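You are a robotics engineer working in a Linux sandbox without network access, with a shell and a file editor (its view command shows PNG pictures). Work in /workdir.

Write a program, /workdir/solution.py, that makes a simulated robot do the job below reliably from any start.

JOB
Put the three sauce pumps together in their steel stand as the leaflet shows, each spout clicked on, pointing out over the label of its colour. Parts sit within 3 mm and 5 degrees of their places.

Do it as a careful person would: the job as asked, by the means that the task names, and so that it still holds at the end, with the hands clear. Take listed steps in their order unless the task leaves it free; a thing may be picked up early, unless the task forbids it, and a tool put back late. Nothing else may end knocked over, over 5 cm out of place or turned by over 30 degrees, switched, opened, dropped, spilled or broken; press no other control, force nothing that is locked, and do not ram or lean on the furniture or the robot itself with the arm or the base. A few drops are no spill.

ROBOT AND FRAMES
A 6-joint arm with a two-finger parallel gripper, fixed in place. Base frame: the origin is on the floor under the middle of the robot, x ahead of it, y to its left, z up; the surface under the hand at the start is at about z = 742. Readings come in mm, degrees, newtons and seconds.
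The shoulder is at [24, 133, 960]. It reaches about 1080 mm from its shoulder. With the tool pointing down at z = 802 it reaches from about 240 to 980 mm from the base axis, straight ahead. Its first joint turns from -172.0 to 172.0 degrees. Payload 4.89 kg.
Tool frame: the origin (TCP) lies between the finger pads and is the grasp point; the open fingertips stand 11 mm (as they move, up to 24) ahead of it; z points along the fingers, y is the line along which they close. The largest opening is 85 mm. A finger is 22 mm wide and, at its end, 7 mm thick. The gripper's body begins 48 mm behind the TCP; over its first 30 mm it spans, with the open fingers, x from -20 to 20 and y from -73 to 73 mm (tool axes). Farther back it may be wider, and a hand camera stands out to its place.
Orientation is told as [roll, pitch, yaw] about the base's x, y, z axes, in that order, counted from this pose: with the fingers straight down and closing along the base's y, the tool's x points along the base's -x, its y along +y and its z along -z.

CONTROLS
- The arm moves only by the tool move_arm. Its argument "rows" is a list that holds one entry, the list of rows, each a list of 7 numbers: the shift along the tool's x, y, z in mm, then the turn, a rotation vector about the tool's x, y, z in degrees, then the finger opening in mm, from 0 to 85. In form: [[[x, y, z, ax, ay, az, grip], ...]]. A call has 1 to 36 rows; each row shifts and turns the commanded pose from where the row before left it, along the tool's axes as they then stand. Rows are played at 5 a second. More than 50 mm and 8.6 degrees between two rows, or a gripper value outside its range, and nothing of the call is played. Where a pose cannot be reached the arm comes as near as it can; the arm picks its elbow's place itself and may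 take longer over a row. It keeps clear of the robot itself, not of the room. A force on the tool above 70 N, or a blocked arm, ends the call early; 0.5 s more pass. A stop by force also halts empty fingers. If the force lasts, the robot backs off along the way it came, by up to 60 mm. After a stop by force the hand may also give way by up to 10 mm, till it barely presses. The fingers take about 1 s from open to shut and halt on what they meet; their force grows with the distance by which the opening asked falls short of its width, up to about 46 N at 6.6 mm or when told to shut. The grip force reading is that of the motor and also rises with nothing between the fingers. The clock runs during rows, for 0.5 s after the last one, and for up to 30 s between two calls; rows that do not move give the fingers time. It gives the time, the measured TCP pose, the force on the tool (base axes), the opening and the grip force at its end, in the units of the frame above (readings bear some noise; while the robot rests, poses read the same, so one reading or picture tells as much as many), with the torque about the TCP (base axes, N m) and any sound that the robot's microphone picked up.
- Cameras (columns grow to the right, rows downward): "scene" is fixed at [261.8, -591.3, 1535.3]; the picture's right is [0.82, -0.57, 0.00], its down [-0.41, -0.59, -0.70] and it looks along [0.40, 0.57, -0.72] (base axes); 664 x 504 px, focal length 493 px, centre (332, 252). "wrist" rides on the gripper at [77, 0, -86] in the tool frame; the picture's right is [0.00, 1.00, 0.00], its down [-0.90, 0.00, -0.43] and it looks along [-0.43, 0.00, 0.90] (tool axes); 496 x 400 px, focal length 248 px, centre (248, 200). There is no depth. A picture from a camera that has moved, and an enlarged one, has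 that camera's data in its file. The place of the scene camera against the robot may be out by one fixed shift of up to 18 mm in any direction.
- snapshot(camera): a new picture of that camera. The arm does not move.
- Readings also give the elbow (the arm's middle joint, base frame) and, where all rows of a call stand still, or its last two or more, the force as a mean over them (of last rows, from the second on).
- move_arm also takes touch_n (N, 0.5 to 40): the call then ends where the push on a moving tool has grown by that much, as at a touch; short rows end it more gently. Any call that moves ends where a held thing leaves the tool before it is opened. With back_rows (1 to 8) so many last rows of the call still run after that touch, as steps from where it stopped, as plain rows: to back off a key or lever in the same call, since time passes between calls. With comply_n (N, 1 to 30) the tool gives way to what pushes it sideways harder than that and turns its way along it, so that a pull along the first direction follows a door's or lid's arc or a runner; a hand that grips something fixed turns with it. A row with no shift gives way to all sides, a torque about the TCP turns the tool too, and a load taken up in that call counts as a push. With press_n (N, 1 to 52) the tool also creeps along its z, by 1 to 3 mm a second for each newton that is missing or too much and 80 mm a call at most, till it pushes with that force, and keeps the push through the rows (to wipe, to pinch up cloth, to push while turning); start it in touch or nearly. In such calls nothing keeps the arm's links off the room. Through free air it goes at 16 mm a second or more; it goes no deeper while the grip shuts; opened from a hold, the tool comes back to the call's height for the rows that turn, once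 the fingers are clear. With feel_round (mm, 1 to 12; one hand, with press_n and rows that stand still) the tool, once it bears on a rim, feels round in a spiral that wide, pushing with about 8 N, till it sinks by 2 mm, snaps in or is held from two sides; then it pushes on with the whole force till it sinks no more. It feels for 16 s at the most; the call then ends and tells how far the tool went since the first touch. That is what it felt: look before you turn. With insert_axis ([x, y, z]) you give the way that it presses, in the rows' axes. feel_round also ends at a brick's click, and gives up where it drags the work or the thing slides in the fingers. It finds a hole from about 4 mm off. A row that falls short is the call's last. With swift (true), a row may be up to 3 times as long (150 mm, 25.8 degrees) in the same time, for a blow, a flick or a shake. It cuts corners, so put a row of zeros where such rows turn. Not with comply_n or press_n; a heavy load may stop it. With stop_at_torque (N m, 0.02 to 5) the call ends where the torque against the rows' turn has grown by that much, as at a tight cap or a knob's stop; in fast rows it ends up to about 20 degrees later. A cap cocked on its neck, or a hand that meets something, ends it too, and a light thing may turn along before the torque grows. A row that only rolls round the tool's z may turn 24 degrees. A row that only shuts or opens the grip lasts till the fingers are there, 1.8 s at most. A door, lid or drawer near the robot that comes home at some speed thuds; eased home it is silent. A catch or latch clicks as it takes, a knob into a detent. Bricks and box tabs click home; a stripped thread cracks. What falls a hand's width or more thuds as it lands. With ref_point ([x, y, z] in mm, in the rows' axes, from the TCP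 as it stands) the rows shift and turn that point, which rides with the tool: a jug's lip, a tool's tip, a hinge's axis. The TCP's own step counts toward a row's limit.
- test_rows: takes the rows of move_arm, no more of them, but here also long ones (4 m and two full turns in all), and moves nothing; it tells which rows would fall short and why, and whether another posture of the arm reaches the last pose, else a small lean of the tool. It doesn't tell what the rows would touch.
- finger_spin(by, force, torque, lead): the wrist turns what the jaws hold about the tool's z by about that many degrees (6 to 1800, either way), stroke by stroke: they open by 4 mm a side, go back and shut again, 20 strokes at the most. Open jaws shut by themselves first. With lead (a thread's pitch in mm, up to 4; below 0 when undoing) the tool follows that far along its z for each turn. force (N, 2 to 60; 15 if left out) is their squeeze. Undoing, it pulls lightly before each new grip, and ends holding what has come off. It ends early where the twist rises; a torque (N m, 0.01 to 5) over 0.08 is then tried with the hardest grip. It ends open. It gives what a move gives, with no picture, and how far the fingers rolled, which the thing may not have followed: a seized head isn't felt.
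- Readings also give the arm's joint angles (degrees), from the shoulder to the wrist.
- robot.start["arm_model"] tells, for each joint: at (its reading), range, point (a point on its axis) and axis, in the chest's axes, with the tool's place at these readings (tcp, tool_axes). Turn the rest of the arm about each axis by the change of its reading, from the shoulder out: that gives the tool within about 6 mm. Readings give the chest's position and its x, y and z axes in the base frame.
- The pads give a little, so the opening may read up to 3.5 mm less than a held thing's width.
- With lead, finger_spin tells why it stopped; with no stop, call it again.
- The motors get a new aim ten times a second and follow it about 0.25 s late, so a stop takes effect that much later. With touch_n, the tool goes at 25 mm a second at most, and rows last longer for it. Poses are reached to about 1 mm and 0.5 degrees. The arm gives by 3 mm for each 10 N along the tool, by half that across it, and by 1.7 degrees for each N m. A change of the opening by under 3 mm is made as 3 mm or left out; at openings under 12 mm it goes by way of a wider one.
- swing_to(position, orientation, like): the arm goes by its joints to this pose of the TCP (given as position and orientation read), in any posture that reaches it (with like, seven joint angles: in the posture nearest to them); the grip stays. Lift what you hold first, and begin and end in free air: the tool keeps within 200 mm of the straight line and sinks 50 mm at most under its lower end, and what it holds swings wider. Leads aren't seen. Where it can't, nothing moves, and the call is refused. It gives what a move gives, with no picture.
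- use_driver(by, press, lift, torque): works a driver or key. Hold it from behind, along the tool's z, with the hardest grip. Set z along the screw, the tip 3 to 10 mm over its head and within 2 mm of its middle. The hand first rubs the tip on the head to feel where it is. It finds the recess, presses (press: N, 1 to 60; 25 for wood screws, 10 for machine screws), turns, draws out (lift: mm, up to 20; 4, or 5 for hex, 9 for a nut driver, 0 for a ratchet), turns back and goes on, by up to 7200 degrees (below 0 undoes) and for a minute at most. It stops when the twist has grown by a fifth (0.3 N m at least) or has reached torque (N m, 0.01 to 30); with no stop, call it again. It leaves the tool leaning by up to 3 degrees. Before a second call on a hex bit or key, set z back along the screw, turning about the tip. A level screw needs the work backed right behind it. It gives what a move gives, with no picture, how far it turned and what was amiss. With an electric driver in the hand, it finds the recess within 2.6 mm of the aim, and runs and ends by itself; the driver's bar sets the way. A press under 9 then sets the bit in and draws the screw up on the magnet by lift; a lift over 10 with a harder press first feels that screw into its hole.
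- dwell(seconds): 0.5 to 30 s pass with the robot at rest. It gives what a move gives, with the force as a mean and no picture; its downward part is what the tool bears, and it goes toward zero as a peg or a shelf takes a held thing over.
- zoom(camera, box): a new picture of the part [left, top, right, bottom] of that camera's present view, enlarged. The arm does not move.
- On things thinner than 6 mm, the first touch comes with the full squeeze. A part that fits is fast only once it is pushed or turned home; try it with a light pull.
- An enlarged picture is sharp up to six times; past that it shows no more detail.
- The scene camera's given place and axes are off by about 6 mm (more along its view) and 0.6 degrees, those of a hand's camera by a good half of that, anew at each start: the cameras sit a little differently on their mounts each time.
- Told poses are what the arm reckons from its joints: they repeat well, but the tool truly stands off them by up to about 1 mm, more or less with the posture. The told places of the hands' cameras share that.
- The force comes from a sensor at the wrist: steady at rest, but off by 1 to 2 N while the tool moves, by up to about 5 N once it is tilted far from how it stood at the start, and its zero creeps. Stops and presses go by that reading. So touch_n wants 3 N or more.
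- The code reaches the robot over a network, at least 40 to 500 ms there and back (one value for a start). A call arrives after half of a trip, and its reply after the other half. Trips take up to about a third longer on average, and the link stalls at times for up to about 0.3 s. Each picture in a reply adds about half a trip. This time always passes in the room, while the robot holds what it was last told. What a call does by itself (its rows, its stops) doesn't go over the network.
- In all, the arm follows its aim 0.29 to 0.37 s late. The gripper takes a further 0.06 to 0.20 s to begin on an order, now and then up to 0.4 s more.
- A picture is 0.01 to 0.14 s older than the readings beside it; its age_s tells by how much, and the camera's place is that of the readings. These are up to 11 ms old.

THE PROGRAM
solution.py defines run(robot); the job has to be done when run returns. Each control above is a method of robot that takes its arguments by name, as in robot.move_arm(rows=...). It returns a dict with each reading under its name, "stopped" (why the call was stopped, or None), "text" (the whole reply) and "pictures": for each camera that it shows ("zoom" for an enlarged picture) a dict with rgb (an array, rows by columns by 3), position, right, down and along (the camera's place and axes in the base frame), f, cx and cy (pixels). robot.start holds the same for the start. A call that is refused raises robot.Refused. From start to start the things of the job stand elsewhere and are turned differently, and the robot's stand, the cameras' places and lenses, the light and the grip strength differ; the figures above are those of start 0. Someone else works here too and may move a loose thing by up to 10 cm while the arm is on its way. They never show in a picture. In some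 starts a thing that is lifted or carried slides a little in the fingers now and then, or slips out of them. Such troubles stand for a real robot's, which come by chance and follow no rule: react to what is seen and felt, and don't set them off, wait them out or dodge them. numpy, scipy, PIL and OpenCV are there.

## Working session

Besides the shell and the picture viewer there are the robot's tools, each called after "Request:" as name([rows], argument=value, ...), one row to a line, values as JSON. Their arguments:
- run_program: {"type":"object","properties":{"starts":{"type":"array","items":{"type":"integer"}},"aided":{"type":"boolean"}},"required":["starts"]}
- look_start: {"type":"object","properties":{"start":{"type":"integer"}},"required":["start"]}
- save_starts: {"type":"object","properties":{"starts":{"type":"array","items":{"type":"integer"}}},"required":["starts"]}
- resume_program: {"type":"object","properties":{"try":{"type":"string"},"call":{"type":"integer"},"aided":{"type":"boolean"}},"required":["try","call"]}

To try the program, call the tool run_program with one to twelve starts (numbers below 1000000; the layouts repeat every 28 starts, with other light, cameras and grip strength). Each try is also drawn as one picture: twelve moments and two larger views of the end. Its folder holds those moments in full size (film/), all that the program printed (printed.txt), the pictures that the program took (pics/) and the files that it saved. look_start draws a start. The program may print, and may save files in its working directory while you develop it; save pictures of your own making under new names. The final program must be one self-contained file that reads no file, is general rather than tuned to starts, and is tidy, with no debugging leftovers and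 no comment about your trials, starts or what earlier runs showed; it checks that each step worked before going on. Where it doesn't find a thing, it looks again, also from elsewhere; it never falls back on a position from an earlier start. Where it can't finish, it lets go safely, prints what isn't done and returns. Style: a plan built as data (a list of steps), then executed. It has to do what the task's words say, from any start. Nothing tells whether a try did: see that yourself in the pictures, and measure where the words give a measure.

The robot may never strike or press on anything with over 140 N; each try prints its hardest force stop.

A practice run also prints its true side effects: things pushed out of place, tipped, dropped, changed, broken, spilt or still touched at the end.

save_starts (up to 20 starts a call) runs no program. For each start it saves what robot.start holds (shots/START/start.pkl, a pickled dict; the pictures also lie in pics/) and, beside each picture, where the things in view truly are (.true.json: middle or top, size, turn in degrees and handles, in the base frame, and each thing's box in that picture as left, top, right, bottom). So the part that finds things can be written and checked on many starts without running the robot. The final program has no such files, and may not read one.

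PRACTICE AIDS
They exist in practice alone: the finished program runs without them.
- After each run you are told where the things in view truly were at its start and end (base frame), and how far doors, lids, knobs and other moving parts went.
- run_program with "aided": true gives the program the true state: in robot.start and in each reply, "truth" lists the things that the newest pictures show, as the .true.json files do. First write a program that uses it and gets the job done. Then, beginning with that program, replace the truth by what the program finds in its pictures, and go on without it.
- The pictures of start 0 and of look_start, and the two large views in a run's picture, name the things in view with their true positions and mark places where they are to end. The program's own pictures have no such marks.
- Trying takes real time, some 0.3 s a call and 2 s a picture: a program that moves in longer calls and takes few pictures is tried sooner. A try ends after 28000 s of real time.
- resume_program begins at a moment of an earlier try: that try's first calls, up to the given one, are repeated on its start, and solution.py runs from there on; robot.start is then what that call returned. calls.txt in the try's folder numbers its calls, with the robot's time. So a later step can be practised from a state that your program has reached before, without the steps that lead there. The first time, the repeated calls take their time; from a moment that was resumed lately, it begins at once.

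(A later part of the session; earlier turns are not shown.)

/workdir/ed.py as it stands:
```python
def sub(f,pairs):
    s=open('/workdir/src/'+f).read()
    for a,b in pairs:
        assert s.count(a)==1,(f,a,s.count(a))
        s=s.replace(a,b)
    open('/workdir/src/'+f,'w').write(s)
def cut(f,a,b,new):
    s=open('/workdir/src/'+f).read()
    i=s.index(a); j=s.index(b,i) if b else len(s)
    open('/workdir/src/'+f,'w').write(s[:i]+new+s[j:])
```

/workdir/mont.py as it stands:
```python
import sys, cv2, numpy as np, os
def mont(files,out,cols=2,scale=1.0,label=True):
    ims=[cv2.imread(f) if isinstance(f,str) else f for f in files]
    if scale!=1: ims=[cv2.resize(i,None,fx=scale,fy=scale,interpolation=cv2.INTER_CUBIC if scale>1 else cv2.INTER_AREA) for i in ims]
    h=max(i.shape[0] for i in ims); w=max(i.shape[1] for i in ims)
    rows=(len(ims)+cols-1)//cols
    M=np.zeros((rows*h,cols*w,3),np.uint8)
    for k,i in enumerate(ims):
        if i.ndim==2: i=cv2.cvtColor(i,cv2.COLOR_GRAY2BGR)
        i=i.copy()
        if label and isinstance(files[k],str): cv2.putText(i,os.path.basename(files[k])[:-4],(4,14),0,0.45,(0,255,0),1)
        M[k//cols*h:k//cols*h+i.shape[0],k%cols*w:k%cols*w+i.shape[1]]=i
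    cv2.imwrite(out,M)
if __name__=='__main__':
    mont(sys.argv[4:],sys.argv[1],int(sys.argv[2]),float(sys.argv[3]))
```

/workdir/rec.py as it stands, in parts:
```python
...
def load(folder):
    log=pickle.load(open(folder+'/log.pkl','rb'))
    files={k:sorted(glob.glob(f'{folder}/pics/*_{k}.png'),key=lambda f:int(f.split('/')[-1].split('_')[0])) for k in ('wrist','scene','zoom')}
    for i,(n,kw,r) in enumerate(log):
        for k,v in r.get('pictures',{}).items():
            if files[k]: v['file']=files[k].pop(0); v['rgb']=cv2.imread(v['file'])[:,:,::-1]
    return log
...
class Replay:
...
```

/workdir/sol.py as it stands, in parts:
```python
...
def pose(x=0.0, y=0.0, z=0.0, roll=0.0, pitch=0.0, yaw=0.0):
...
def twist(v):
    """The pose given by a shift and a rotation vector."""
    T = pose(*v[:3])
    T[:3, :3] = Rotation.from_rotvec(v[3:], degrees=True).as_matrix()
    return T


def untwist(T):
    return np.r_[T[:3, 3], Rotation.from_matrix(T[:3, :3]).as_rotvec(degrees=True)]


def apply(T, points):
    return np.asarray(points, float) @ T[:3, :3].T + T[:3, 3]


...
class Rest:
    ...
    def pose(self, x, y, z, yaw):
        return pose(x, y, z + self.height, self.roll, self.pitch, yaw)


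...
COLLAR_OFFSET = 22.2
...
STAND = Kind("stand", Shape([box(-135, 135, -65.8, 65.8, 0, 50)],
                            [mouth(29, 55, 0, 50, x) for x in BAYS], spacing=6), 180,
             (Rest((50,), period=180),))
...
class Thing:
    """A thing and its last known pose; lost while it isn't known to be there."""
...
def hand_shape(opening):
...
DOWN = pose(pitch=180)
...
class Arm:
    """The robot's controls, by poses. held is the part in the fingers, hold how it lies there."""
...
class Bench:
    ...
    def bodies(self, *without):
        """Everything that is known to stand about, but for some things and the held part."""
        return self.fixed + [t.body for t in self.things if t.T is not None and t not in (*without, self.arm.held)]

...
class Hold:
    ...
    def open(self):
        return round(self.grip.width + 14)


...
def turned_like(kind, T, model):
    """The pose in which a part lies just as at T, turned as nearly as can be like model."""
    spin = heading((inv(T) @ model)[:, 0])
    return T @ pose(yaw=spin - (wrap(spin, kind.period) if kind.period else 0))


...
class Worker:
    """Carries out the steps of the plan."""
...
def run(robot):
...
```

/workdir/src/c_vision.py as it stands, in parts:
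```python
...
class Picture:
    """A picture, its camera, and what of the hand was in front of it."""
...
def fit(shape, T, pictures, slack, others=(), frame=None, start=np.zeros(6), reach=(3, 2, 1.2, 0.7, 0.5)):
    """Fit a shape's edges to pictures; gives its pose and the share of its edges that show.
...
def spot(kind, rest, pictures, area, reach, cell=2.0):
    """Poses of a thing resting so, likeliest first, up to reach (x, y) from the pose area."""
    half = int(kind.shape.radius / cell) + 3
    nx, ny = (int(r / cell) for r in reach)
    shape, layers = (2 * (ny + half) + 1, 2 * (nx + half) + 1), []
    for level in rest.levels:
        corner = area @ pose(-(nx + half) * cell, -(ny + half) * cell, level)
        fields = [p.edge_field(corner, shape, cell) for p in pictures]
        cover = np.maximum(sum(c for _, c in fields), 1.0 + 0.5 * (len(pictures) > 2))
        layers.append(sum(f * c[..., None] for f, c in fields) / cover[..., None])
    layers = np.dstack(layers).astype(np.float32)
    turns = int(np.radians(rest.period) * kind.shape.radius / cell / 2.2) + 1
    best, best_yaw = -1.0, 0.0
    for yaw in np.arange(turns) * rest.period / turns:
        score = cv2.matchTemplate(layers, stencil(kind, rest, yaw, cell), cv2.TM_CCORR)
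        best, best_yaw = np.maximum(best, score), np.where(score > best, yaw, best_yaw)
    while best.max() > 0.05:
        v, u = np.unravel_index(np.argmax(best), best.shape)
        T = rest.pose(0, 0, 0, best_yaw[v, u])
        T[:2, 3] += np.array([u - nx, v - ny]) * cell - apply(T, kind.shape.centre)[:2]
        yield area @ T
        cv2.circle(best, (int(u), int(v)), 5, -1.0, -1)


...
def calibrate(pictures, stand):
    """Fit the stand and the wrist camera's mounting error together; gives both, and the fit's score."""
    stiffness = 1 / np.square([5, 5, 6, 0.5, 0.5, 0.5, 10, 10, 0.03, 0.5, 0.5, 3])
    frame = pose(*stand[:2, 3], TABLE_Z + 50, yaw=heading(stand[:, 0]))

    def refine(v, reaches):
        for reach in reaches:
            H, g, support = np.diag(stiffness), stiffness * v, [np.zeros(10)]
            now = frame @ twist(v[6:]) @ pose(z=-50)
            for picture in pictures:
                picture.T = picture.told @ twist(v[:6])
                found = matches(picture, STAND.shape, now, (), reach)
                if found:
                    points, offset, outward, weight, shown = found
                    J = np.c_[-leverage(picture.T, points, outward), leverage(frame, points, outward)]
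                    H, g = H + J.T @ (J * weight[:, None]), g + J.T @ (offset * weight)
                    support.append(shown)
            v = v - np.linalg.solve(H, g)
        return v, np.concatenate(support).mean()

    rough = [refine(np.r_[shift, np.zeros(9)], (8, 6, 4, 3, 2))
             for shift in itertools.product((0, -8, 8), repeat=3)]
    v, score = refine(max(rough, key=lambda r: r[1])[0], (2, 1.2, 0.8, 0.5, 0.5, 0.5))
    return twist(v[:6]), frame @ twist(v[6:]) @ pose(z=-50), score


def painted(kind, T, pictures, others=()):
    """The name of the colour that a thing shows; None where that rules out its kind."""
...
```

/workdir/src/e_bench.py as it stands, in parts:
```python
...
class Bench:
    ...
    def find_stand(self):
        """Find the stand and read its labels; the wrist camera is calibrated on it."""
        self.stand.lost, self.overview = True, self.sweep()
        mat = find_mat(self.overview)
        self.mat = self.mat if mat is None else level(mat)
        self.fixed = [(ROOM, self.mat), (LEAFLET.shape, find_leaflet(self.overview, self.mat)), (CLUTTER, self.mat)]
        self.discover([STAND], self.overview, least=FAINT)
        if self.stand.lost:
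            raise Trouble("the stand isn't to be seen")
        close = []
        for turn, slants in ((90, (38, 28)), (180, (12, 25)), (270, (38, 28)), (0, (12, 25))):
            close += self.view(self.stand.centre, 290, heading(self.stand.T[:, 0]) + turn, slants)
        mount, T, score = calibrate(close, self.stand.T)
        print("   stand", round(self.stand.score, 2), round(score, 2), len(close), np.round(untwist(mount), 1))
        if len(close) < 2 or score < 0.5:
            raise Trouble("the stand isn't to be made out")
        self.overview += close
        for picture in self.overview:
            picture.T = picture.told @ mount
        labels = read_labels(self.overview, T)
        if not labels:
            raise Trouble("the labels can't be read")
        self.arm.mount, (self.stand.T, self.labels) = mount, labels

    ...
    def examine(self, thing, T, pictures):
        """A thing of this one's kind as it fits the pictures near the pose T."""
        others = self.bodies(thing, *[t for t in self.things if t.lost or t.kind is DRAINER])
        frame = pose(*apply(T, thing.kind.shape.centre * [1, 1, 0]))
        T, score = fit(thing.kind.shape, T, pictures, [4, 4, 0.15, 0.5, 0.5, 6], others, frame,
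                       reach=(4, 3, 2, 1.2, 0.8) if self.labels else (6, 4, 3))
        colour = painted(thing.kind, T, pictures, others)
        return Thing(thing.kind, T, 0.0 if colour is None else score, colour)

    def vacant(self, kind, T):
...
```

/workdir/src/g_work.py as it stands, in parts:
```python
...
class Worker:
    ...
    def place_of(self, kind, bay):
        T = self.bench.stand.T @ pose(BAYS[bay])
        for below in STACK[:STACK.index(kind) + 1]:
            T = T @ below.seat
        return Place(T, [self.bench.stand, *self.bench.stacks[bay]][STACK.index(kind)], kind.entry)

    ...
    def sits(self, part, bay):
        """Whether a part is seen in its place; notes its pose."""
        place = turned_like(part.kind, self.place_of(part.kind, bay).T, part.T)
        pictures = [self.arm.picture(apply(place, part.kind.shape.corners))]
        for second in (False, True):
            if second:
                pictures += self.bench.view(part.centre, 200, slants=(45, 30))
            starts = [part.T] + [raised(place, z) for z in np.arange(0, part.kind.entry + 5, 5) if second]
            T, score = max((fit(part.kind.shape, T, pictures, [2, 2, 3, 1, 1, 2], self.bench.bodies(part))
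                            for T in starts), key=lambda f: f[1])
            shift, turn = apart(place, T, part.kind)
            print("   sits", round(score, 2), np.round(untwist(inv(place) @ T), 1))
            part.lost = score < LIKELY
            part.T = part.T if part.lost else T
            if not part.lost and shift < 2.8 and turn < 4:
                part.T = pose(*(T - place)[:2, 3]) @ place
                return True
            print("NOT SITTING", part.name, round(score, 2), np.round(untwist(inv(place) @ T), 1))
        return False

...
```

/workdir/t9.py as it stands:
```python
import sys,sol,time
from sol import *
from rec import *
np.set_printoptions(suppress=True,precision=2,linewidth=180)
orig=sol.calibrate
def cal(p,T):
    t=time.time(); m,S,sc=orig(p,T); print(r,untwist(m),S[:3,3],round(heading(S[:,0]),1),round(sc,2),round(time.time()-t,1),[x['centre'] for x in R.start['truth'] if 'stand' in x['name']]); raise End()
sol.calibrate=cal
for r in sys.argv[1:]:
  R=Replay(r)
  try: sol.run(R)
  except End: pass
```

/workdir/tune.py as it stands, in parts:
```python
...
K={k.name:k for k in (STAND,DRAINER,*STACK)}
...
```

```bash
cd /workdir; python - <<'E'
from ed import *
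sub('c_vision.py',[('''    rough = [refine(np.r_[shift, np.zeros(9)], (8, 6, 4, 3, 2))
             for shift in itertools.product((0, -8, 8), repeat=3)]''','''    rough = [refine(np.r_[0, 0, depth, 0, 0, 0, x, y, 0, 0, 0, 0], (6, 4, 3, 2, 2))
             for depth, x, y in itertools.product((0, -8, 8), (0, -8, 8), (0, -6, 6, -12, 12))]'''),
("cv2.circle(best, (int(u), int(v)), 5, -1.0, -1)","cv2.circle(best, (int(u), int(v)), int(10 / cell), -1.0, -1)"),
("[5, 5, 6, 0.5,","[3, 3, 5, 0.5,")])
sub('e_bench.py',[("score < 0.5:","score < 0.58:"),
('''        T, score = fit(thing.kind.shape, T, pictures, [4, 4, 0.15, 0.5, 0.5, 6], others, frame,
                       reach=(4, 3, 2, 1.2, 0.8) if self.labels else (6, 4, 3))
        colour = painted(thing.kind, T, pictures, others)
        return Thing(thing.kind, T, 0.0 if colour is None else score, colour)
''','''        T, score = fit(thing.kind.shape, T, pictures, [4, 4, 0.15, 0.5, 0.5, 6], others, frame,
                       reach=(4, 3, 2, 1.2, 0.8) if self.labels else (6, 4, 3))
        return Thing(thing.kind, T, score, painted(thing.kind, T, pictures, others))
''')])
sub('g_work.py',[('''        place = turned_like(part.kind, self.place_of(part.kind, bay).T, part.T)
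        pictures''','''        place = self.place_of(part.kind, bay).T
        part.T = turned_like(part.kind, part.T, place)
        pictures''')])
E
sh build.sh; python t9.py runs/017_start{7,1,3,4} & python t9.py runs/017_start{5,6,8,9}; wait
```

```text
runs/017_start5 [-2.31 -0.11 -1.31  0.18  0.03  0.24] [565.33   0.28 741.  ] 89.8 0.79 2.4 [[565.0, 0.0, 766.0]]
runs/017_start6 [-2.62  2.38 -0.71  0.04 -0.11  0.2 ] [538.11  31.69 741.  ] 156.9 0.77 2.5 [[539.0, 32.0, 766.0]]
runs/017_start8 [-1.1   1.09  7.32  0.07 -0.39  0.02] [730.48 -51.33 741.  ] 87.4 0.8 3.0 [[730.0, -51.0, 766.0]]
runs/017_start9 [-1.59 -1.08 -6.21  0.1  -0.05  0.12] [ 410.71 -433.24  741.  ] 30.6 0.78 3.1 [[411.0, -434.0, 766.0]]
runs/017_start7 [ 1.62  3.52  2.91 -0.36 -0.31 -0.26] [630.64  41.94 741.  ] 92.4 0.74 2.6 [[630.0, 42.0, 766.0]]
runs/017_start1 [ 0.75 -0.01  2.67  0.11  0.22  0.19] [ 599.44 -248.24  741.  ] 90.6 0.78 3.5 [[598.0, -248.0, 766.0]]
runs/017_start3 [-0.89  2.51 -8.72  0.29  0.09  0.2 ] [498.7  -22.53 741.  ] 92.8 0.72 3.2 [[499.0, -23.0, 766.0]]
runs/017_start4 [-0.05  2.54 -1.65  0.13  0.02  0.14] [606.8 -98.9 741. ] 98.3 0.79 2.6 [[608.0, -99.0, 766.0]]
```

Request:
run_program(starts=[7,10,11,12,13,14,15,16], aided=true)

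```text
start 7: the program ran to its end; ended at 109 s after 45 calls; force stops 0; side effects: none; picture: runs/018_start7/film.png
truly, at the start (base frame, mm): sauce pump stand middle [630.0, 42.0, 766.0], turned -87.0 degrees; sauce pot middle [884.0, 295.0, 786.0], turned -174.0 degrees; pump lid middle [564.0, 271.0, 755.0], turned -19.0 degrees; pump barrel middle [910.0, -401.0, 794.0], turned -164.0 degrees; pump plunger middle [688.0, -313.0, 798.0], turned -81.0 degrees; sauce pot middle [728.0, 282.0, 786.0], turned 128.0 degrees; pump lid middle [808.0, 430.0, 755.0], turned -47.0 degrees; pump barrel middle [791.0, -15.0, 796.0], turned -142.0 degrees; pump plunger middle [750.0, -304.0, 798.0], turned -81.0 degrees; sauce pot middle [667.0, 518.0, 785.0], turned -93.0 degrees; pump lid middle [560.0, 396.0, 755.0], turned -105.0 degrees; pump barrel middle [837.0, -81.0, 796.0], turned 99.0 degrees; pump plunger middle [811.0, -294.0, 798.0], turned -81.0 degrees; red spout middle [541.0, -162.0, 754.0], turned 24.0 degrees; yellow spout middle [737.0, -130.0, 755.0], turned 180.0 degrees; brown spout middle [561.0, -294.0, 755.0], turned -53.0 degrees
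truly, at the end (base frame, mm): sauce pump stand middle [630.0, 42.0, 766.0], turned -88.0 degrees; sauce pot middle [884.0, 295.0, 786.0], turned -174.0 degrees; pump lid middle [564.0, 271.0, 755.0], turned -19.0 degrees; pump barrel middle [910.0, -401.0, 794.0], turned -164.0 degrees; pump plunger middle [688.0, -313.0, 798.0], turned -81.0 degrees; sauce pot middle [626.0, 127.0, 794.0], turned 93.0 degrees; pump lid middle [808.0, 430.0, 755.0], turned -47.0 degrees; pump barrel middle [791.0, -15.0, 796.0], turned -142.0 degrees; pump plunger middle [750.0, -304.0, 798.0], turned -81.0 degrees; sauce pot middle [576.0, 557.0, 785.0], turned -93.0 degrees; pump lid middle [560.0, 396.0, 755.0], turned -105.0 degrees; pump barrel middle [837.0, -81.0, 796.0], turned 99.0 degrees; pump plunger middle [811.0, -294.0, 798.0], turned -81.0 degrees; red spout middle [541.0, -162.0, 754.0], turned 24.0 degrees; yellow spout middle [737.0, -130.0, 755.0], turned 180.0 degrees; brown spout middle [561.0, -294.0, 755.0], turned -53.0 degrees
MOVED pot 0.1
TROUBLE there is no way to grip the pot  [667. 520. 896.]
TROUBLE there is no way to grip the pot  [667. 520. 965.]
TROUBLE there is no way to grip the pot  [ 667.  520. 1036.]
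TROUBLE there is no way to grip the pot  [ 667.  520. 1106.]

start 10: the program ran to its end; ended at 537 s after 270 calls; force stops 0; side effects: none; picture: runs/018_start10/film.png
truly, at the start (base frame, mm): sauce pump stand middle [688.0, -32.0, 766.0], turned -81.0 degrees; sauce pot middle [781.0, 168.0, 786.0], turned -92.0 degrees; pump lid middle [500.0, 126.0, 753.0], turned -84.0 degrees; pump barrel middle [843.0, 47.0, 796.0], turned 161.0 degrees; pump plunger middle [709.0, -349.0, 798.0], turned -97.0 degrees; sauce pot middle [849.0, 262.0, 786.0], turned -73.0 degrees; pump lid middle [508.0, 220.0, 754.0], turned -104.0 degrees; pump barrel middle [829.0, -144.0, 796.0], turned -38.0 degrees; pump plunger middle [770.0, -356.0, 798.0], turned -97.0 degrees; sauce pot middle [748.0, 368.0, 786.0], turned 98.0 degrees; pump lid middle [577.0, 400.0, 755.0], turned 58.0 degrees; pump barrel middle [836.0, -22.0, 796.0], turned 60.0 degrees; pump plunger middle [832.0, -363.0, 798.0], turned -97.0 degrees; red spout middle [980.0, -356.0, 754.0], turned 54.0 degrees; yellow spout middle [527.0, -294.0, 754.0], turned 24.0 degrees; brown spout middle [508.0, -3.0, 754.0], turned -180.0 degrees
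truly, at the end (base frame, mm): sauce pump stand middle [688.0, -32.0, 766.0], turned -81.0 degrees; sauce pot middle [703.0, -117.0, 794.0], turned -80.0 degrees; pump lid middle [674.0, 53.0, 846.0], turned -81.0 degrees; pump barrel middle [665.0, -37.0, 819.0], turned 96.0 degrees; pump plunger middle [681.0, -121.0, 866.0], turned -82.0 degrees; sauce pot middle [688.0, -34.0, 794.0], turned -81.0 degrees; pump lid middle [688.0, -34.0, 846.0], turned -81.0 degrees; pump barrel middle [652.0, 49.0, 819.0], turned -29.0 degrees; pump plunger middle [665.0, -37.0, 866.0], turned -80.0 degrees; sauce pot middle [675.0, 52.0, 794.0], turned 99.0 degrees; pump lid middle [703.0, -117.0, 846.0], turned -80.0 degrees; pump barrel middle [682.0, -121.0, 819.0], turned 53.0 degrees; pump plunger middle [652.0, 50.0, 867.0], turned -73.0 degrees; red spout middle [630.0, 46.0, 922.0], turned -81.0 degrees; yellow spout middle [643.0, -40.0, 922.0], turned -81.0 degrees; brown spout middle [659.0, -124.0, 922.0], turned -81.0 degrees
DONE

start 11: the program ran to its end; ended at 636 s after 340 calls; force stops 0; side effects: none; picture: runs/018_start11/film.png
truly, at the start (base frame, mm): sauce pump stand middle [615.0, -50.0, 766.0], turned -90.0 degrees; sauce pot middle [686.0, 139.0, 786.0], turned -87.0 degrees; pump lid middle [458.0, 164.0, 754.0], turned 56.0 degrees; pump barrel middle [748.0, -264.0, 796.0], turned 68.0 degrees; pump plunger middle [614.0, -361.0, 798.0], turned -93.0 degrees; sauce pot middle [788.0, 234.0, 786.0], turned -70.0 degrees; pump lid middle [763.0, -6.0, 755.0], turned -112.0 degrees; pump barrel middle [825.0, -392.0, 796.0], turned 30.0 degrees; pump plunger middle [676.0, -364.0, 798.0], turned -93.0 degrees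; sauce pot middle [739.0, 432.0, 786.0], turned 58.0 degrees; pump lid middle [613.0, 286.0, 755.0], turned -154.0 degrees; pump barrel middle [887.0, -319.0, 794.0], turned 17.0 degrees; pump plunger middle [738.0, -367.0, 798.0], turned -93.0 degrees; red spout middle [482.0, -68.0, 754.0], turned 6.0 degrees; yellow spout middle [443.0, -208.0, 754.0], turned -86.0 degrees; brown spout middle [768.0, -118.0, 755.0], turned -127.0 degrees
truly, at the end (base frame, mm): sauce pump stand middle [615.0, -50.0, 766.0], turned -90.0 degrees; sauce pot middle [615.0, -135.0, 794.0], turned -90.0 degrees; pump lid middle [615.0, -135.0, 846.0], turned -90.0 degrees; pump barrel middle [596.0, -51.0, 819.0], turned 83.0 degrees; pump plunger middle [596.0, -51.0, 866.0], turned -75.0 degrees; sauce pot middle [615.0, 36.0, 794.0], turned -90.0 degrees; pump lid middle [615.0, 35.0, 846.0], turned -90.0 degrees; pump barrel middle [592.0, 35.0, 819.0], turned 44.0 degrees; pump plunger middle [593.0, -136.0, 866.0], turned -79.0 degrees; sauce pot middle [616.0, -51.0, 794.0], turned 90.0 degrees; pump lid middle [617.0, -51.0, 846.0], turned -90.0 degrees; pump barrel middle [593.0, -135.0, 819.0], turned -15.0 degrees; pump plunger middle [592.0, 35.0, 866.0], turned -79.0 degrees; red spout middle [570.0, 35.0, 922.0], turned -90.0 degrees; yellow spout middle [574.0, -51.0, 922.0], turned -90.0 degrees; brown spout middle [768.0, -118.0, 755.0], turned -127.0 degrees
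NOT SITTING yellow spout 0.77 [ 0.5  3.3  1.  -0.6 -0.  -0. ]
NOT SITTING yellow spout 0.81 [ 0.5  3.4  0.6 -0.7  0.2 -0.1]
TROUBLE the yellow spout doesn't sit  [ 534.  -38. 1008.]
TROUBLE the yellow spout doesn't click  [ 594.  -50. 1002.]
TROUBLE the yellow spout doesn't click  [ 594.  -50. 1002.]
TROUBLE the yellow spout doesn't click  [ 594.  -50. 1003.]

start 12: the program ran to its end; ended at 524 s after 250 calls; force stops 0; side effects: none; picture: runs/018_start12/film.png
truly, at the start (base frame, mm): sauce pump stand middle [618.0, -91.0, 766.0], turned -89.0 degrees; sauce pot middle [445.0, -24.0, 785.0], turned -29.0 degrees; pump lid middle [554.0, 111.0, 755.0], turned -82.0 degrees; pump barrel middle [487.0, -150.0, 794.0], turned 9.0 degrees; pump plunger middle [651.0, -377.0, 798.0], turned -92.0 degrees; sauce pot middle [769.0, 228.0, 786.0], turned -13.0 degrees; pump lid middle [587.0, 208.0, 755.0], turned -81.0 degrees; pump barrel middle [809.0, -451.0, 796.0], turned -44.0 degrees; pump plunger middle [713.0, -379.0, 798.0], turned -92.0 degrees; sauce pot middle [772.0, 402.0, 785.0], turned 76.0 degrees; pump lid middle [564.0, 355.0, 755.0], turned 10.0 degrees; pump barrel middle [744.0, -48.0, 796.0], turned -178.0 degrees; pump plunger middle [775.0, -380.0, 798.0], turned -92.0 degrees; red spout middle [527.0, -395.0, 755.0], turned 81.0 degrees; yellow spout middle [760.0, -160.0, 755.0], turned 76.0 degrees; brown spout middle [339.0, -213.0, 754.0], turned -109.0 degrees
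truly, at the end (base frame, mm): sauce pump stand middle [618.0, -91.0, 766.0], turned -89.0 degrees; sauce pot middle [618.0, -177.0, 794.0], turned -89.0 degrees; pump lid middle [617.0, -178.0, 846.0], turned -89.0 degrees; pump barrel middle [596.0, -91.0, 819.0], turned 22.0 degrees; pump plunger middle [595.0, -177.0, 866.0], turned -77.0 degrees; sauce pot middle [619.0, -91.0, 794.0], turned 91.0 degrees; pump lid middle [615.0, -5.0, 846.0], turned -89.0 degrees; pump barrel middle [595.0, -178.0, 819.0], turned -29.0 degrees; pump plunger middle [596.0, -91.0, 866.0], turned -91.0 degrees; sauce pot middle [616.0, -5.0, 794.0], turned 91.0 degrees; pump lid middle [618.0, -91.0, 846.0], turned -89.0 degrees; pump barrel middle [593.0, -4.0, 819.0], turned -179.0 degrees; pump plunger middle [593.0, -5.0, 866.0], turned -73.0 degrees; red spout middle [571.0, -5.0, 922.0], turned -89.0 degrees; yellow spout middle [574.0, -91.0, 922.0], turned -89.0 degrees; brown spout middle [573.0, -178.0, 922.0], turned -89.0 degrees
DONE

start 13: the program ran to its end; ended at 476 s after 220 calls; force stops 0; side effects: none; picture: runs/018_start13/film.png
truly, at the start (base frame, mm): sauce pump stand middle [441.0, -86.0, 766.0], turned -176.0 degrees; sauce pot middle [693.0, -63.0, 786.0], turned 172.0 degrees; pump lid middle [570.0, 127.0, 755.0], turned 110.0 degrees; pump barrel middle [650.0, -213.0, 796.0], turned -149.0 degrees; pump plunger middle [598.0, -401.0, 798.0], turned -89.0 degrees; sauce pot middle [744.0, 229.0, 786.0], turned -119.0 degrees; pump lid middle [358.0, 127.0, 753.0], turned 75.0 degrees; pump barrel middle [568.0, -253.0, 796.0], turned -74.0 degrees; pump plunger middle [660.0, -399.0, 798.0], turned -89.0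 degrees; sauce pot middle [729.0, 349.0, 786.0], turned 114.0 degrees; pump lid middle [421.0, 251.0, 754.0], turned -107.0 degrees; pump barrel middle [621.0, 7.0, 796.0], turned 174.0 degrees; pump plunger middle [722.0, -398.0, 798.0], turned -89.0 degrees; red spout middle [509.0, -348.0, 755.0], turned -97.0 degrees; yellow spout middle [468.0, -415.0, 755.0], turned -91.0 degrees; brown spout middle [492.0, -227.0, 755.0], turned -30.0 degrees
truly, at the end (base frame, mm): sauce pump stand middle [441.0, -86.0, 766.0], turned -176.0 degrees; sauce pot middle [356.0, -91.0, 793.0], turned 4.0 degrees; pump lid middle [356.0, -90.0, 845.0], turned -176.0 degrees; pump barrel middle [441.0, -64.0, 818.0], turned -144.0 degrees; pump plunger middle [598.0, -401.0, 798.0], turned -89.0 degrees; sauce pot middle [526.0, -79.0, 794.0], turned -176.0 degrees; pump lid middle [442.0, -86.0, 845.0], turned -176.0 degrees; pump barrel middle [356.0, -68.0, 818.0], turned -56.0 degrees; pump plunger middle [660.0, -399.0, 798.0], turned -89.0 degrees; sauce pot middle [442.0, -85.0, 794.0], turned 4.0 degrees; pump lid middle [526.0, -79.0, 846.0], turned -176.0 degrees; pump barrel middle [524.0, -58.0, 819.0], turned 165.0 degrees; pump plunger middle [722.0, -398.0, 798.0], turned -89.0 degrees; red spout middle [509.0, -348.0, 755.0], turned -97.0 degrees; yellow spout middle [468.0, -415.0, 755.0], turned -91.0 degrees; brown spout middle [492.0, -227.0, 755.0], turned -30.0 degrees
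NOT SITTING barrel 0.83 [-1.7  1.2  2.4  0.2  0.   0. ]
NOT SITTING barrel 0.8 [-2.3  1.7  2.9 -0.   0.1 -0. ]
NOT SITTING barrel 0.79 [-2.5  1.9  2.4  0.   0.1 -0. ]
TROUBLE the barrel doesn't sit  [313. -53. 966.]
NOT SITTING barrel 0.81 [-3.3 -0.1  2.7 -0.1  0.2 -0. ]
NOT SITTING barrel 0.82 [-3.4  0.4  2.1  0.1  0.2 -0. ]
TROUBLE the barrel doesn't sit  [314. -49. 966.]
NOT SITTING barrel 0.81 [-2.6  0.5  2.5  0.2  0.2 -0. ]
NOT SITTING barrel 0.8 [-2.7  0.5  2.2  0.3  0.2 -0. ]
TROUBLE the barrel doesn't sit  [313. -50. 966.]
JIGGLE barrel 2.4
NOT SITTING barrel 0.8 [-2.8 -0.9  2.9 -0.   0.   0. ]
NOT SITTING barrel 0.82 [-3.2 -0.6  2.3  0.   0.1  0. ]
TROUBLE the barrel doesn't sit  [313. -49. 966.]

start 14: the program ran to its end; ended at 796 s after 371 calls; force stops 0; side effects: none; picture: runs/018_start14/film.png
truly, at the start (base frame, mm): sauce pump stand middle [547.0, -9.0, 766.0], turned -11.0 degrees; sauce pot middle [726.0, 162.0, 786.0], turned -142.0 degrees; pump lid middle [528.0, 140.0, 755.0], turned -106.0 degrees; pump barrel middle [817.0, -403.0, 796.0], turned -93.0 degrees; pump plunger middle [645.0, -309.0, 798.0], turned -91.0 degrees; sauce pot middle [899.0, 233.0, 785.0], turned 67.0 degrees; pump lid middle [580.0, 241.0, 755.0], turned -87.0 degrees; pump barrel middle [748.0, -26.0, 796.0], turned 90.0 degrees; pump plunger middle [707.0, -310.0, 798.0], turned -91.0 degrees; sauce pot middle [724.0, 448.0, 786.0], turned -49.0 degrees; pump lid middle [564.0, 359.0, 755.0], turned 96.0 degrees; pump barrel middle [851.0, -338.0, 794.0], turned -130.0 degrees; pump plunger middle [769.0, -311.0, 798.0], turned -91.0 degrees; red spout middle [444.0, -218.0, 754.0], turned -129.0 degrees; yellow spout middle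 [527.0, -313.0, 755.0], turned -91.0 degrees; brown spout middle [670.0, -148.0, 755.0], turned -121.0 degrees
truly, at the end (base frame, mm): sauce pump stand middle [547.0, -9.0, 766.0], turned -11.0 degrees; sauce pot middle [548.0, -10.0, 794.0], turned -11.0 degrees; pump lid middle [632.0, -24.0, 846.0], turned -10.0 degrees; pump barrel middle [629.0, -45.0, 819.0], turned -73.0 degrees; pump plunger middle [544.0, -33.0, 866.0], turned -70.0 degrees; sauce pot middle [632.0, -24.0, 794.0], turned -10.0 degrees; pump lid middle [548.0, -10.0, 845.0], turned -11.0 degrees; pump barrel middle [460.0, -14.0, 818.0], turned 80.0 degrees; pump plunger middle [460.0, -14.0, 865.0], turned -56.0 degrees; sauce pot middle [464.0, 7.0, 793.0], turned 169.0 degrees; pump lid middle [464.0, 7.0, 845.0], turned -11.0 degrees; pump barrel middle [544.0, -33.0, 818.0], turned -130.0 degrees; pump plunger middle [628.0, -45.0, 866.0], turned -87.0 degrees; red spout middle [456.0, -36.0, 920.0], turned -10.0 degrees; yellow spout middle [540.0, -55.0, 921.0], turned -10.0 degrees; brown spout middle [670.0, -148.0, 755.0], turned -121.0 degrees
MOVED pot 0.15
NOT SITTING barrel 0.86 [ 2.1 -0.   2.1  0.  -0.2  0. ]
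NOT SITTING barrel 0.84 [ 1.8  2.2  1.8  0.3 -0.5 -0. ]
SHORT plunger 57.2
NOT SITTING plunger 0.81 [ 2.3  0.3  1.8 -0.1  0.1  0. ]
NOT SITTING plunger 0.75 [ 2.3  0.4  0.3 -0.2  0.6  0.1]
NOT SITTING plunger 0.82 [ 2.7 -1.2  1.4 -0.   0.1  0. ]
NOT SITTING plunger 0.72 [ 2.6 -1.1 -0.1  0.1  0.5  0. ]
NOT SITTING yellow spout 0.83 [ 2.7 -1.4  1.5 -0.6 -0.   0.2]
NOT SITTING yellow spout 0.79 [ 2.6 -1.   0.9 -0.2  0.3  0.2]
TROUBLE the yellow spout doesn't sit  [ 502.  -42. 1010.]
TROUBLE the yellow spout doesn't click  [ 544.  -34. 1005.]
TROUBLE the yellow spout doesn't click  [ 544.  -35. 1005.]
TROUBLE the yellow spout doesn't click  [ 544.  -34. 1005.]

start 15: the program ran to its end; ended at 566 s after 256 calls; force stops 0; side effects: none; picture: runs/018_start15/film.png
truly, at the start (base frame, mm): sauce pump stand middle [623.0, -97.0, 766.0], turned -95.0 degrees; sauce pot middle [727.0, 112.0, 786.0], turned -85.0 degrees; pump lid middle [509.0, 151.0, 755.0], turned 172.0 degrees; pump barrel middle [454.0, -250.0, 794.0], turned -167.0 degrees; pump plunger middle [654.0, -387.0, 798.0], turned -88.0 degrees; sauce pot middle [755.0, -2.0, 786.0], turned 1.0 degrees; pump lid middle [650.0, 196.0, 755.0], turned -95.0 degrees; pump barrel middle [906.0, -386.0, 794.0], turned -2.0 degrees; pump plunger middle [716.0, -384.0, 798.0], turned -88.0 degrees; sauce pot middle [782.0, 240.0, 786.0], turned 150.0 degrees; pump lid middle [449.0, 374.0, 753.0], turned -175.0 degrees; pump barrel middle [792.0, -104.0, 796.0], turned 137.0 degrees; pump plunger middle [778.0, -382.0, 798.0], turned -88.0 degrees; red spout middle [550.0, -339.0, 755.0], turned -131.0 degrees; yellow spout middle [440.0, -137.0, 754.0], turned 7.0 degrees;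 brown spout middle [768.0, -209.0, 755.0], turned 149.0 degrees
truly, at the end (base frame, mm): sauce pump stand middle [623.0, -97.0, 766.0], turned -95.0 degrees; sauce pot middle [622.0, -98.0, 794.0], turned -95.0 degrees; pump lid middle [623.0, -99.0, 846.0], turned -95.0 degrees; pump barrel middle [602.0, -97.0, 819.0], turned -141.0 degrees; pump plunger middle [594.0, -181.0, 866.0], turned -79.0 degrees; sauce pot middle [615.0, -184.0, 794.0], turned 85.0 degrees; pump lid middle [631.0, -10.0, 846.0], turned -95.0 degrees; pump barrel middle [594.0, -181.0, 819.0], turned -8.0 degrees; pump plunger middle [608.0, -8.0, 866.0], turned -78.0 degrees; sauce pot middle [631.0, -11.0, 794.0], turned 85.0 degrees; pump lid middle [616.0, -184.0, 846.0], turned -95.0 degrees; pump barrel middle [608.0, -8.0, 819.0], turned 133.0 degrees; pump plunger middle [601.0, -98.0, 867.0], turned -65.0 degrees; red spout middle [586.0, -6.0, 922.0], turned -95.0 degrees; yellow spout middle [579.0, -96.0, 922.0], turned -95.0 degrees; brown spout middle [572.0, -179.0, 922.0], turned -96.0 degrees
NOT SITTING barrel 0.79 [-1.6 -1.2  2.1 -0.  -0.2 -0. ]
DONE

start 16: the program ran to its end; ended at 652 s after 315 calls; force stops 0; side effects: none; picture: runs/018_start16/film.png
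truly, at the start (base frame, mm): sauce pump stand middle [610.0, 1.0, 766.0], turned -178.0 degrees; sauce pot middle [810.0, 18.0, 786.0], turned 6.0 degrees; pump lid middle [592.0, 169.0, 755.0], turned -85.0 degrees; pump barrel middle [683.0, -121.0, 796.0], turned -164.0 degrees; pump plunger middle [700.0, -321.0, 798.0], turned -98.0 degrees; sauce pot middle [877.0, 252.0, 786.0], turned 3.0 degrees; pump lid middle [751.0, 261.0, 755.0], turned -70.0 degrees; pump barrel middle [470.0, -134.0, 794.0], turned -118.0 degrees; pump plunger middle [762.0, -329.0, 798.0], turned -98.0 degrees; sauce pot middle [741.0, 394.0, 786.0], turned 64.0 degrees; pump lid middle [499.0, 370.0, 753.0], turned 161.0 degrees; pump barrel middle [901.0, -353.0, 794.0], turned -83.0 degrees; pump plunger middle [823.0, -337.0, 798.0], turned -98.0 degrees; red spout middle [593.0, -280.0, 755.0], turned -100.0 degrees; yellow spout middle [486.0, -253.0, 754.0], turned -71.0 degrees; brown spout middle [795.0, -109.0, 755.0], turned 180.0 degrees
truly, at the end (base frame, mm): sauce pump stand middle [610.0, 1.0, 766.0], turned -178.0 degrees; sauce pot middle [525.0, -2.0, 793.0], turned 2.0 degrees; pump lid middle [697.0, 5.0, 846.0], turned -178.0 degrees; pump barrel middle [609.0, 24.0, 818.0], turned -146.0 degrees; pump plunger middle [700.0, -321.0, 798.0], turned -98.0 degrees; sauce pot middle [610.0, 2.0, 794.0], turned 2.0 degrees; pump lid middle [609.0, 2.0, 845.0], turned -178.0 degrees; pump barrel middle [697.0, 28.0, 819.0], turned -91.0 degrees; pump plunger middle [762.0, -329.0, 798.0], turned -98.0 degrees; sauce pot middle [697.0, 5.0, 794.0], turned 2.0 degrees; pump lid middle [525.0, -1.0, 845.0], turned -178.0 degrees; pump barrel middle [525.0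, 21.0, 818.0], turned -64.0 degrees; pump plunger middle [696.0, 28.0, 866.0], turned -80.0 degrees; red spout middle [593.0, -280.0, 755.0], turned -100.0 degrees; yellow spout middle [486.0, -253.0, 754.0], turned -71.0 degrees; brown spout middle [795.0, -109.0, 755.0], turned 180.0 degrees
 -0.1 -0.5  0. ]
TROUBLE the plunger doesn't sit  [616.  41. 997.]
NOT SITTING plunger 0.83 [-1.9 -2.   1.2  0.  -0.3  0. ]
NOT SITTING plunger 0.74 [-1.7 -2.   0.2 -0.1 -0.7  0. ]
NOT SITTING plunger 0.79 [-1.7 -1.8  0.6 -0.1 -0.5  0. ]
NOT SITTING plunger 0.74 [-1.8 -1.7 -0.2 -0.1 -0.6  0.1]
TROUBLE the plunger doesn't sit  [615.  41. 997.]
NOT SITTING plunger 0.8 [-2.9 -1.6  1.2 -0.1 -0.1  0. ]
NOT SITTING plunger 0.71 [-2.7 -1.6  0.4 -0.2 -0.4  0. ]
NOT SITTING plunger 0.83 [-2.7 -1.7  0.4 -0.  -0.4  0. ]
NOT SITTING plunger 0.75 [-2.8 -1.7 -0.1 -0.1 -0.5  0.1]
TROUBLE the plunger doesn't sit  [616.  41. 996.]
NOT SITTING plunger 0.82 [-2.5 -1.7  1.1  0.1  0.5  0. ]
NOT SITTING plunger 0.78 [-2.4 -1.8  1.   0.   0.4  0. ]
NOT SITTING plunger 0.82 [-2.3 -1.4  1.2 -0.  -0.2  0. ]
NOT SITTING plunger 0.76 [-2.3 -1.4 -0.2 -0.2 -0.6  0.1]
TROUBLE the plunger doesn't sit  [615.  41. 997.]
```

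```bash
cd /workdir; cat > hook2.py <<'E'
import sys,sol,pickle,io,contextlib
from rec import *
import numpy as np
out=[]
o=sol.Worker.sits
def pack(p,op): return dict(data=dict(rgb=p.rgb.astype('uint8'),position=p.T[:3,3],right=p.T[:3,0],down=p.T[:3,1],along=p.T[:3,2],f=p.f,cx=p.middle[0]+.5,cy=p.middle[1]+.5),handT=p.hand[1],opening=op)
names={id(k.shape):k.name for k in (sol.STAND,sol.DRAINER,*sol.STACK)}
op=sol.Arm.picture; last=[]
def picture(s,*a):
    p=op(s,*a); last.append((pack(p,round(s.opening)),R.log[R.i][2].get('truth'))); return p
sol.Arm.picture=picture
def sits(s,part,bay):
    n=len(last); T0=part.T.copy(); r=o(s,part,bay)
    out.append(dict(run=RUN,kind=part.kind.name,bay=bay,stand=s.bench.stand.T.copy(),place=s.place_of(part.kind,bay).T,T0=T0,pic=last[n][0],truth=last[n][1],others=[(names[id(a)],t) for a,t in s.bench.bodies(part) if id(a) in names]))
    return r
sol.Worker.sits=sits
for RUN in sys.argv[2:]:
    R=Replay(RUN)
    with contextlib.redirect_stdout(io.StringIO()):
        try: sol.run(R)
        except End as e: pass
    print(RUN,len(out))
pickle.dump(out,open(sys.argv[1],'wb'))
E
(python hook2.py tmp/s0.pkl runs/018_start{10,11,12,13} & python hook2.py tmp/s1.pkl runs/018_start{14,15,16}; wait) | tail -2
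python - <<'E'
from sol import *
import pickle
np.set_printoptions(suppress=True,precision=1,linewidth=180)
log=pickle.load(open('runs/018_start12/log.pkl','rb'))
P=lambda r: pose(*r['position'],*r['orientation'])@DOWN
C=P(log[0][2]); k=0
for i,(n,kw,r) in enumerate(log):
    if n!='move_arm': continue
    C0=C
    for row in kw['rows'][0]: C=C@twist(np.array(row[:6]))
    M=P(r)
    if r['stopped'] or 'press_n' in kw: C=M
    if 28<i<75: print(i,'move',(C-C0)[:3,3],'err',(M-C)[:3,3],untwist(M@inv(C))[3:],'STOP' if r['stopped'] else '')
E
```

```text
runs/018_start12 44
runs/018_start13 56
29 move [ -0.    0.4 -65.3] err [ 0.4 -0.3  0.2] [0.2 0.2 0.1] 
31 move [0. 0. 0.] err [ 0.3 -0.3  0.4] [0.1 0.1 0.1] 
32 move [-0.   0.1 35. ] err [-0.1 -0.2  0.8] [0.1 0.1 0.1] 
33 move [-155.8 -406.9   37.3] err [ 0.3 -0.3  0.4] [ 0.1  0.3 -0.2] 
35 move [-0.  -0.2  1.2] err [ 0.5 -0.3  0.1] [ 0.1 -0.  -0. ] 
36 move [  0.1  -0.4 -63.7] err [0. 0. 0.] [-0.  0. -0.] STOP
37 move [0. 0. 0.] err [0. 0. 0.] [-0.  0. -0.] 
38 move [ 0.1  0.  70. ] err [-0.1 -0.2  0.1] [0. 0. 0.] 
40 move [152.4 235.1  -9.5] err [-0.1  0.2  0.4] [ 0.2 -0.  -0.1] 
42 move [-0.3 -1.1 -5.3] err [ 0.5 -0.1  0.6] [-0.  -0.2 -0.3] 
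43 move [ -0.3   0.  -65.2] err [-0.3 -0.3  0.7] [0.  0.1 0.1] 
45 move [0. 0. 0.] err [-0.3 -0.3  0.9] [0.  0.1 0.2] 
46 move [-0.1  0.  35. ] err [ 0.1 -0.1  0.4] [0.  0.1 0.2] 
47 move [-151.9 -320.2   97.3] err [-0.   0.2 -0.2] [-0.2  0.2 -0. ] 
48 move [  0.1  -0.  -60. ] err [0.1 0.3 0.1] [ 0.2 -0.  -0. ] 
50 move [ 1.8 -0.3  0.7] err [-0.2 -0.3 -0.1] [-0.1  0.   0.1] 
51 move [ -0.2   0.7 -63.9] err [0. 0. 0.] [-0. -0.  0.] STOP
52 move [0. 0. 0.] err [0. 0. 0.] [-0. -0.  0.] 
53 move [-0.2 -0.6 70. ] err [-0.3 -0.5 -0.1] [-0.  0. -0.] 
55 move [-172.5   68.7   -8.7] err [0.5 0.1 0.3] [0.2 0.3 0. ] 
57 move [-0.7 -1.1 -5.5] err [0.6 0.6 0.5] [-0.  0.  0.] 
58 move [ -0.6  -0.2 -65.2] err [ 0.3 -0.1  0.2] [0.  0.2 0. ] 
60 move [0. 0. 0.] err [ 0.3 -0.1  0.4] [0.  0.2 0. ] 
61 move [-0.1  0.  35. ] err [-0.1  0.3  0.5] [0.  0.2 0. ] 
62 move [ 174.  -153.5   38.1] err [-0.4 -0.8  0.1] [ 0.1  0.2 -0.1] 
64 move [-0.2  1.2  0.6] err [-0.1 -0.7  0.2] [ 0.2  0.3 -0.2] 
65 move [ -0.4  -0.2 -63.8] err [0. 0. 0.] [-0.  0. -0.] STOP
66 move [0. 0. 0.] err [0. 0. 0.] [-0.  0. -0.] 
67 move [ 0.2 -0.6 70. ] err [ 0.7  0.1 -0.2] [-0.  0.  0.] 
69 move [-53.  381.7 -55.8] err [-0.5 -0.4  0.3] [0.4 0.1 0.2] 
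71 move [ 1.4  0.7 -5.4] err [-0.1 -0.   0.7] [ 0.2 -0.2  0.2] 
72 move [ -0.5  -0.7 -65.3] err [-0.2  0.5  0.6] [0.4 0.  0.1] 
74 move [0. 0. 0.] err [-0.2  0.4  0.7] [0.4 0.  0.1] 
```

```bash
cd /workdir; cat > t10.py <<'E'
from tune import *
D=sum([pickle.load(open(f,'rb')) for f in ('tmp/s0.pkl','tmp/s1.pkl')],[])
rows={}
for d in D:
    k=K[d['kind']]; p=Picture(d['pic']['data'],pose(),(hand_shape(d['pic']['opening']),d['pic']['handT'])); o=[(K[n].shape,t) for n,t in d['others']]
    st=[t for t in d['truth'] if 'stand' in t['name']]
    mid={'lid':[0,COLLAR_OFFSET,13],'spout':[0,-22.6,14]}.get(d['kind'],k.shape.centre)
    nom=apply(d['place'],mid)
    tr=[t for t in d['truth'] if d['kind'] in t['name'].split()[-1] and norm(np.array(t['centre'])-nom)<10]
    if not st or not tr: continue
    # nominal relative to true stand centre, using the estimated yaw
    true=(np.array(tr[0]['centre'])-st[0]['centre']-(nom-d['stand'][:3,3]))[:2]
    T1,s1=fit(k.shape,d['T0'],[p],[2,2,3,1,1,2],o)
    T0=pose(*(T1-d['place'])[:2,3])@d['place']
    T2,s2=fit(k.shape,T0,[p],[2,2,.02,.05,.05,2],o)
    S,ss=fit(STAND.shape,d['stand'],[p],[2,2,.02,.01,.01,.3],[x for x in o if x[0] is not STAND.shape]+[(k.shape,T2)],reach=(2.5,1.8,1.2,.7,.5))
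    e1=(apply(T1,mid)-nom); e2=(apply(T2,mid)-nom)[:2]; e3=e2-(apply(S@inv(d['stand']),nom)-nom)[:2]
    rows.setdefault(d['kind'],[]).append(np.r_[true,e1[:2]-true,e2-true,e3-true,e1[2],s1,s2,ss])
    if d['kind'] in('barrel','spout'): print(d['run'][-2:],d['kind'],d['bay'],'true',true.round(1),'free',e1.round(1),'zfix',e2.round(1),'rel',e3.round(1),np.round([s1,s2,ss],2))
for k,v in rows.items():
    v=np.array(v); print(k,len(v),'rms true,free,zfix,rel',[np.sqrt((v[:,i:i+2]**2).sum(1).mean()).round(2) for i in (0,2,4,6)],'z',v[:,8].mean().round(1),v[:,8].std().round(1),v[:,9:].mean(0))
E
python t10.py | cut -c1-150
```

```text
10 barrel 0 true [-0.4  0.6] free [-0.6  1.1  1.7] zfix [-0.2  1.3] rel [-0.3  0.9] [0.82 0.79 0.88]
10 barrel 1 true [-1.1 -1.5] free [-1.3 -0.6  1.8] zfix [-0.7 -0.7] rel [-0.9 -0.8] [0.86 0.79 0.89]
10 barrel 2 true [ 2.2 -0.5] free [ 1.6 -0.   1.8] zfix [ 1.9 -0.1] rel [ 1.5 -0.4] [0.87 0.82 0.88]
10 spout 0 true [-0.1  0.2] free [-0.7  1.   0.8] zfix [-1.5  0.6] rel [-1.7  0.6] [0.75 0.73 0.6 ]
10 spout 1 true [-0.9 -0.8] free [-0.9 -0.9  1. ] zfix [-0.6 -1. ] rel [-0.4 -0.7] [0.82 0.78 0.91]
10 spout 2 true [1.3 0.2] free [0.4 0.4 1.4] zfix [1.1 0.5] rel [1.4 0.6] [0.77 0.75 0.87]
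11 barrel 0 true [-1.9 -1. ] free [-1.2 -1.3  1.3] zfix [-0.9 -1. ] rel [-1.2 -1.1] [0.86 0.84 0.83]
11 barrel 1 true [1.3 0.1] free [ 1.2 -0.3  1.5] zfix [ 1.7 -0.2] rel [ 1.2 -0.1] [0.87 0.83 0.84]
11 barrel 2 true [-0.5  1.2] free [-0.4  0.4  1.4] zfix [0.6 0.1] rel [0.1 0.4] [0.83 0.84 0.8 ]
11 spout 0 true [-0.2 -0.8] free [ 0.  -0.4  1.2] zfix [ 0.6 -0.5] rel [ 0.7 -0.9] [0.77 0.75 0.88]
11 spout 1 true [ 3.  -0.7] free [ 3.4 -0.5  1.2] zfix [ 3.9 -0.6] rel [ 3.9 -0.8] [0.77 0.76 0.9 ]
12 barrel 0 true [-1.7  0.2] free [-0.8  0.7  1.5] zfix [-0.4  0.7] rel [-0.6  0.9] [0.81 0.79 0.83]
12 barrel 1 true [-0.6  1.3] free [0.  1.5 1.4] zfix [0.4 1.4] rel [0.1 1.4] [0.86 0.81 0.86]
12 barrel 2 true [-1.6 -0.6] free [-1.2 -0.1  1.3] zfix [-1.1 -0.2] rel [-1.1 -0.2] [0.82 0.78 0.83]
12 spout 0 true [-0.9  0.5] free [-0.8  0.8  0.4] zfix [-0.7  0.7] rel [-0.4  0.7] [0.77 0.76 0.81]
12 spout 1 true [1.1 0.7] free [1.3 0.8 1. ] zfix [1.8 1.1] rel [1.6 0.8] [0.81 0.78 0.82]
12 spout 2 true [-0.9 -0.2] free [-0.3  0.4  0.3] zfix [-0.2  0.4] rel [-0.3  0.2] [0.73 0.73 0.78]
13 barrel 0 true [-0.6  0.2] free [-1.  -0.1  2. ] zfix [-0.1 -0.1] rel [-0.4 -0.1] [0.82 0.75 0.74]
13 barrel 1 true [ 2.3 -0.3] free [ 1.7 -0.9  2.4] zfix [ 2.6 -1.1] rel [ 2.1 -1.3] [0.83 0.74 0.73]
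13 barrel 2 true [ 2.2 -1.8] free [ 2.3 -1.6  2.9] zfix [ 3.2 -2.3] rel [ 2.7 -2.2] [0.8  0.66 0.66]
13 barrel 2 true [3.2 0.1] free [3.  0.2 2.8] zfix [ 3.7 -0.5] rel [ 3.  -0.6] [0.81 0.69 0.78]
13 barrel 2 true [3.2 1.2] free [ 2.4 -0.1  2.5] zfix [ 3.1 -0.6] rel [ 2.9 -0.2] [0.81 0.7  0.78]
13 barrel 2 true [3.2 1.2] free [2.7 0.9 2.9] zfix [3.8 0.2] rel [2.9 0.7] [0.81 0.67 0.71]
14 barrel 0 true [2.4 0.7] free [1.3 0.3 2.3] zfix [1.9 0.3] rel [1.7 0. ] [0.85 0.76 0.72]
14 barrel 1 true [ 1.8 -0.4] free [ 1.9 -0.4  2.1] zfix [ 2.4 -0.8] rel [ 2.  -0.7] [0.85 0.8  0.75]
14 barrel 2 true [1.2 1.6] free [1.6 1.7 1.8] zfix [1.9 1.4] rel [1.5 1.1] [0.8  0.8  0.75]
14 spout 0 true [3.5 0.5] free [2.4 0.8 1.1] zfix [3.  0.5] rel [3.5 0. ] [0.78 0.72 0.8 ]
14 spout 1 true [ 3.8 -1.4] free [ 2.5 -1.7  1.7] zfix [ 2.7 -1. ] rel [ 2.7 -0.8] [0.83 0.74 0.87]
15 barrel 0 true [-1.7  1. ] free [-1.   1.9  2.1] zfix [-0.2  1.8] rel [-0.6  1.7] [0.79 0.72 0.85]
15 barrel 1 true [ 0.2 -2.2] free [ 0.9 -1.4  1.5] zfix [ 1.1 -1.7] rel [ 0.9 -1.7] [0.85 0.82 0.84]
15 barrel 2 true [ 0.2 -0.5] free [-0.3  0.9  1.2] zfix [0.2 0.4] rel [0.2 0.5] [0.85 0.84 0.7 ]
15 spout 0 true [-0.1  0.7] free [0.6 1.8 1. ] zfix [1.  1.8] rel [1.1 1.7] [0.78 0.73 0.84]
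15 spout 1 true [ 0.9 -3.6] free [ 0.8 -2.4  1.1] zfix [ 1.2 -2.4] rel [ 1.4 -2.5] [0.74 0.71 0.89]
15 spout 2 true [ 1.8 -0.8] free [ 2.  -0.5 -1. ] zfix [ 1.9 -0.3] rel [1.7 0.1] [0.72 0.7  0.81]
16 barrel 0 true [1.6 1.6] free [0.8 1.9 1.9] zfix [1.5 1.9] rel [1.4 1.7] [0.86 0.8  0.7 ]
16 barrel 1 true [0.6 0.9] free [0.4 0.9 2.1] zfix [1.1 0.7] rel [0.8 0.5] [0.86 0.79 0.68]
16 barrel 2 true [2.7 0.1] free [ 2.1 -0.3  1.9] zfix [ 3.1 -0.5] rel [ 2.9 -0.2] [0.85 0.79 0.81]
16 barrel 2 true [2.7 0. ] free [ 2.4 -0.4  2.4] zfix [ 3.2 -0.7] rel [ 2.9 -0.6] [0.81 0.72 0.73]
16 barrel 2 true [2.7 1.1] free [1.8 0.9 2.1] zfix [2.5 0.5] rel [2.5 0.6] [0.82 0.76 0.72]
pot 21 rms true,free,zfix,rel [np.float64(1.24), np.float64(0.86), np.float64(0.88), np.float64(0.76)] z 0.3 0.4 [0.87 0.84 0.79]
lid 21 rms true,free,zfix,rel [np.float64(1.61), np.float64(0.91), np.float64(0.84), np.float64(0.83)] z 0.8 0.6 [0.86 0.81 0.78]
barrel 26 rms true,free,zfix,rel [np.float64(2.18), np.float64(0.81), np.float64(0.98), np.float64(0.77)] z 1.9 0.5 [0.83 0.77 0.78]
plunger 25 rms true,free,zfix,rel [np.float64(2.54), np.float64(0.85), np.float64(0.96), np.float64(0.81)] z 0.8 0.4 [0.79 0.79 0.79]
spout 13 rms true,free,zfix,rel [np.float64(2.22), np.float64(0.85), np.float64(0.93), np.float64(0.97)] z 0.9 0.7 [0.77 0.74 0.83]
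```

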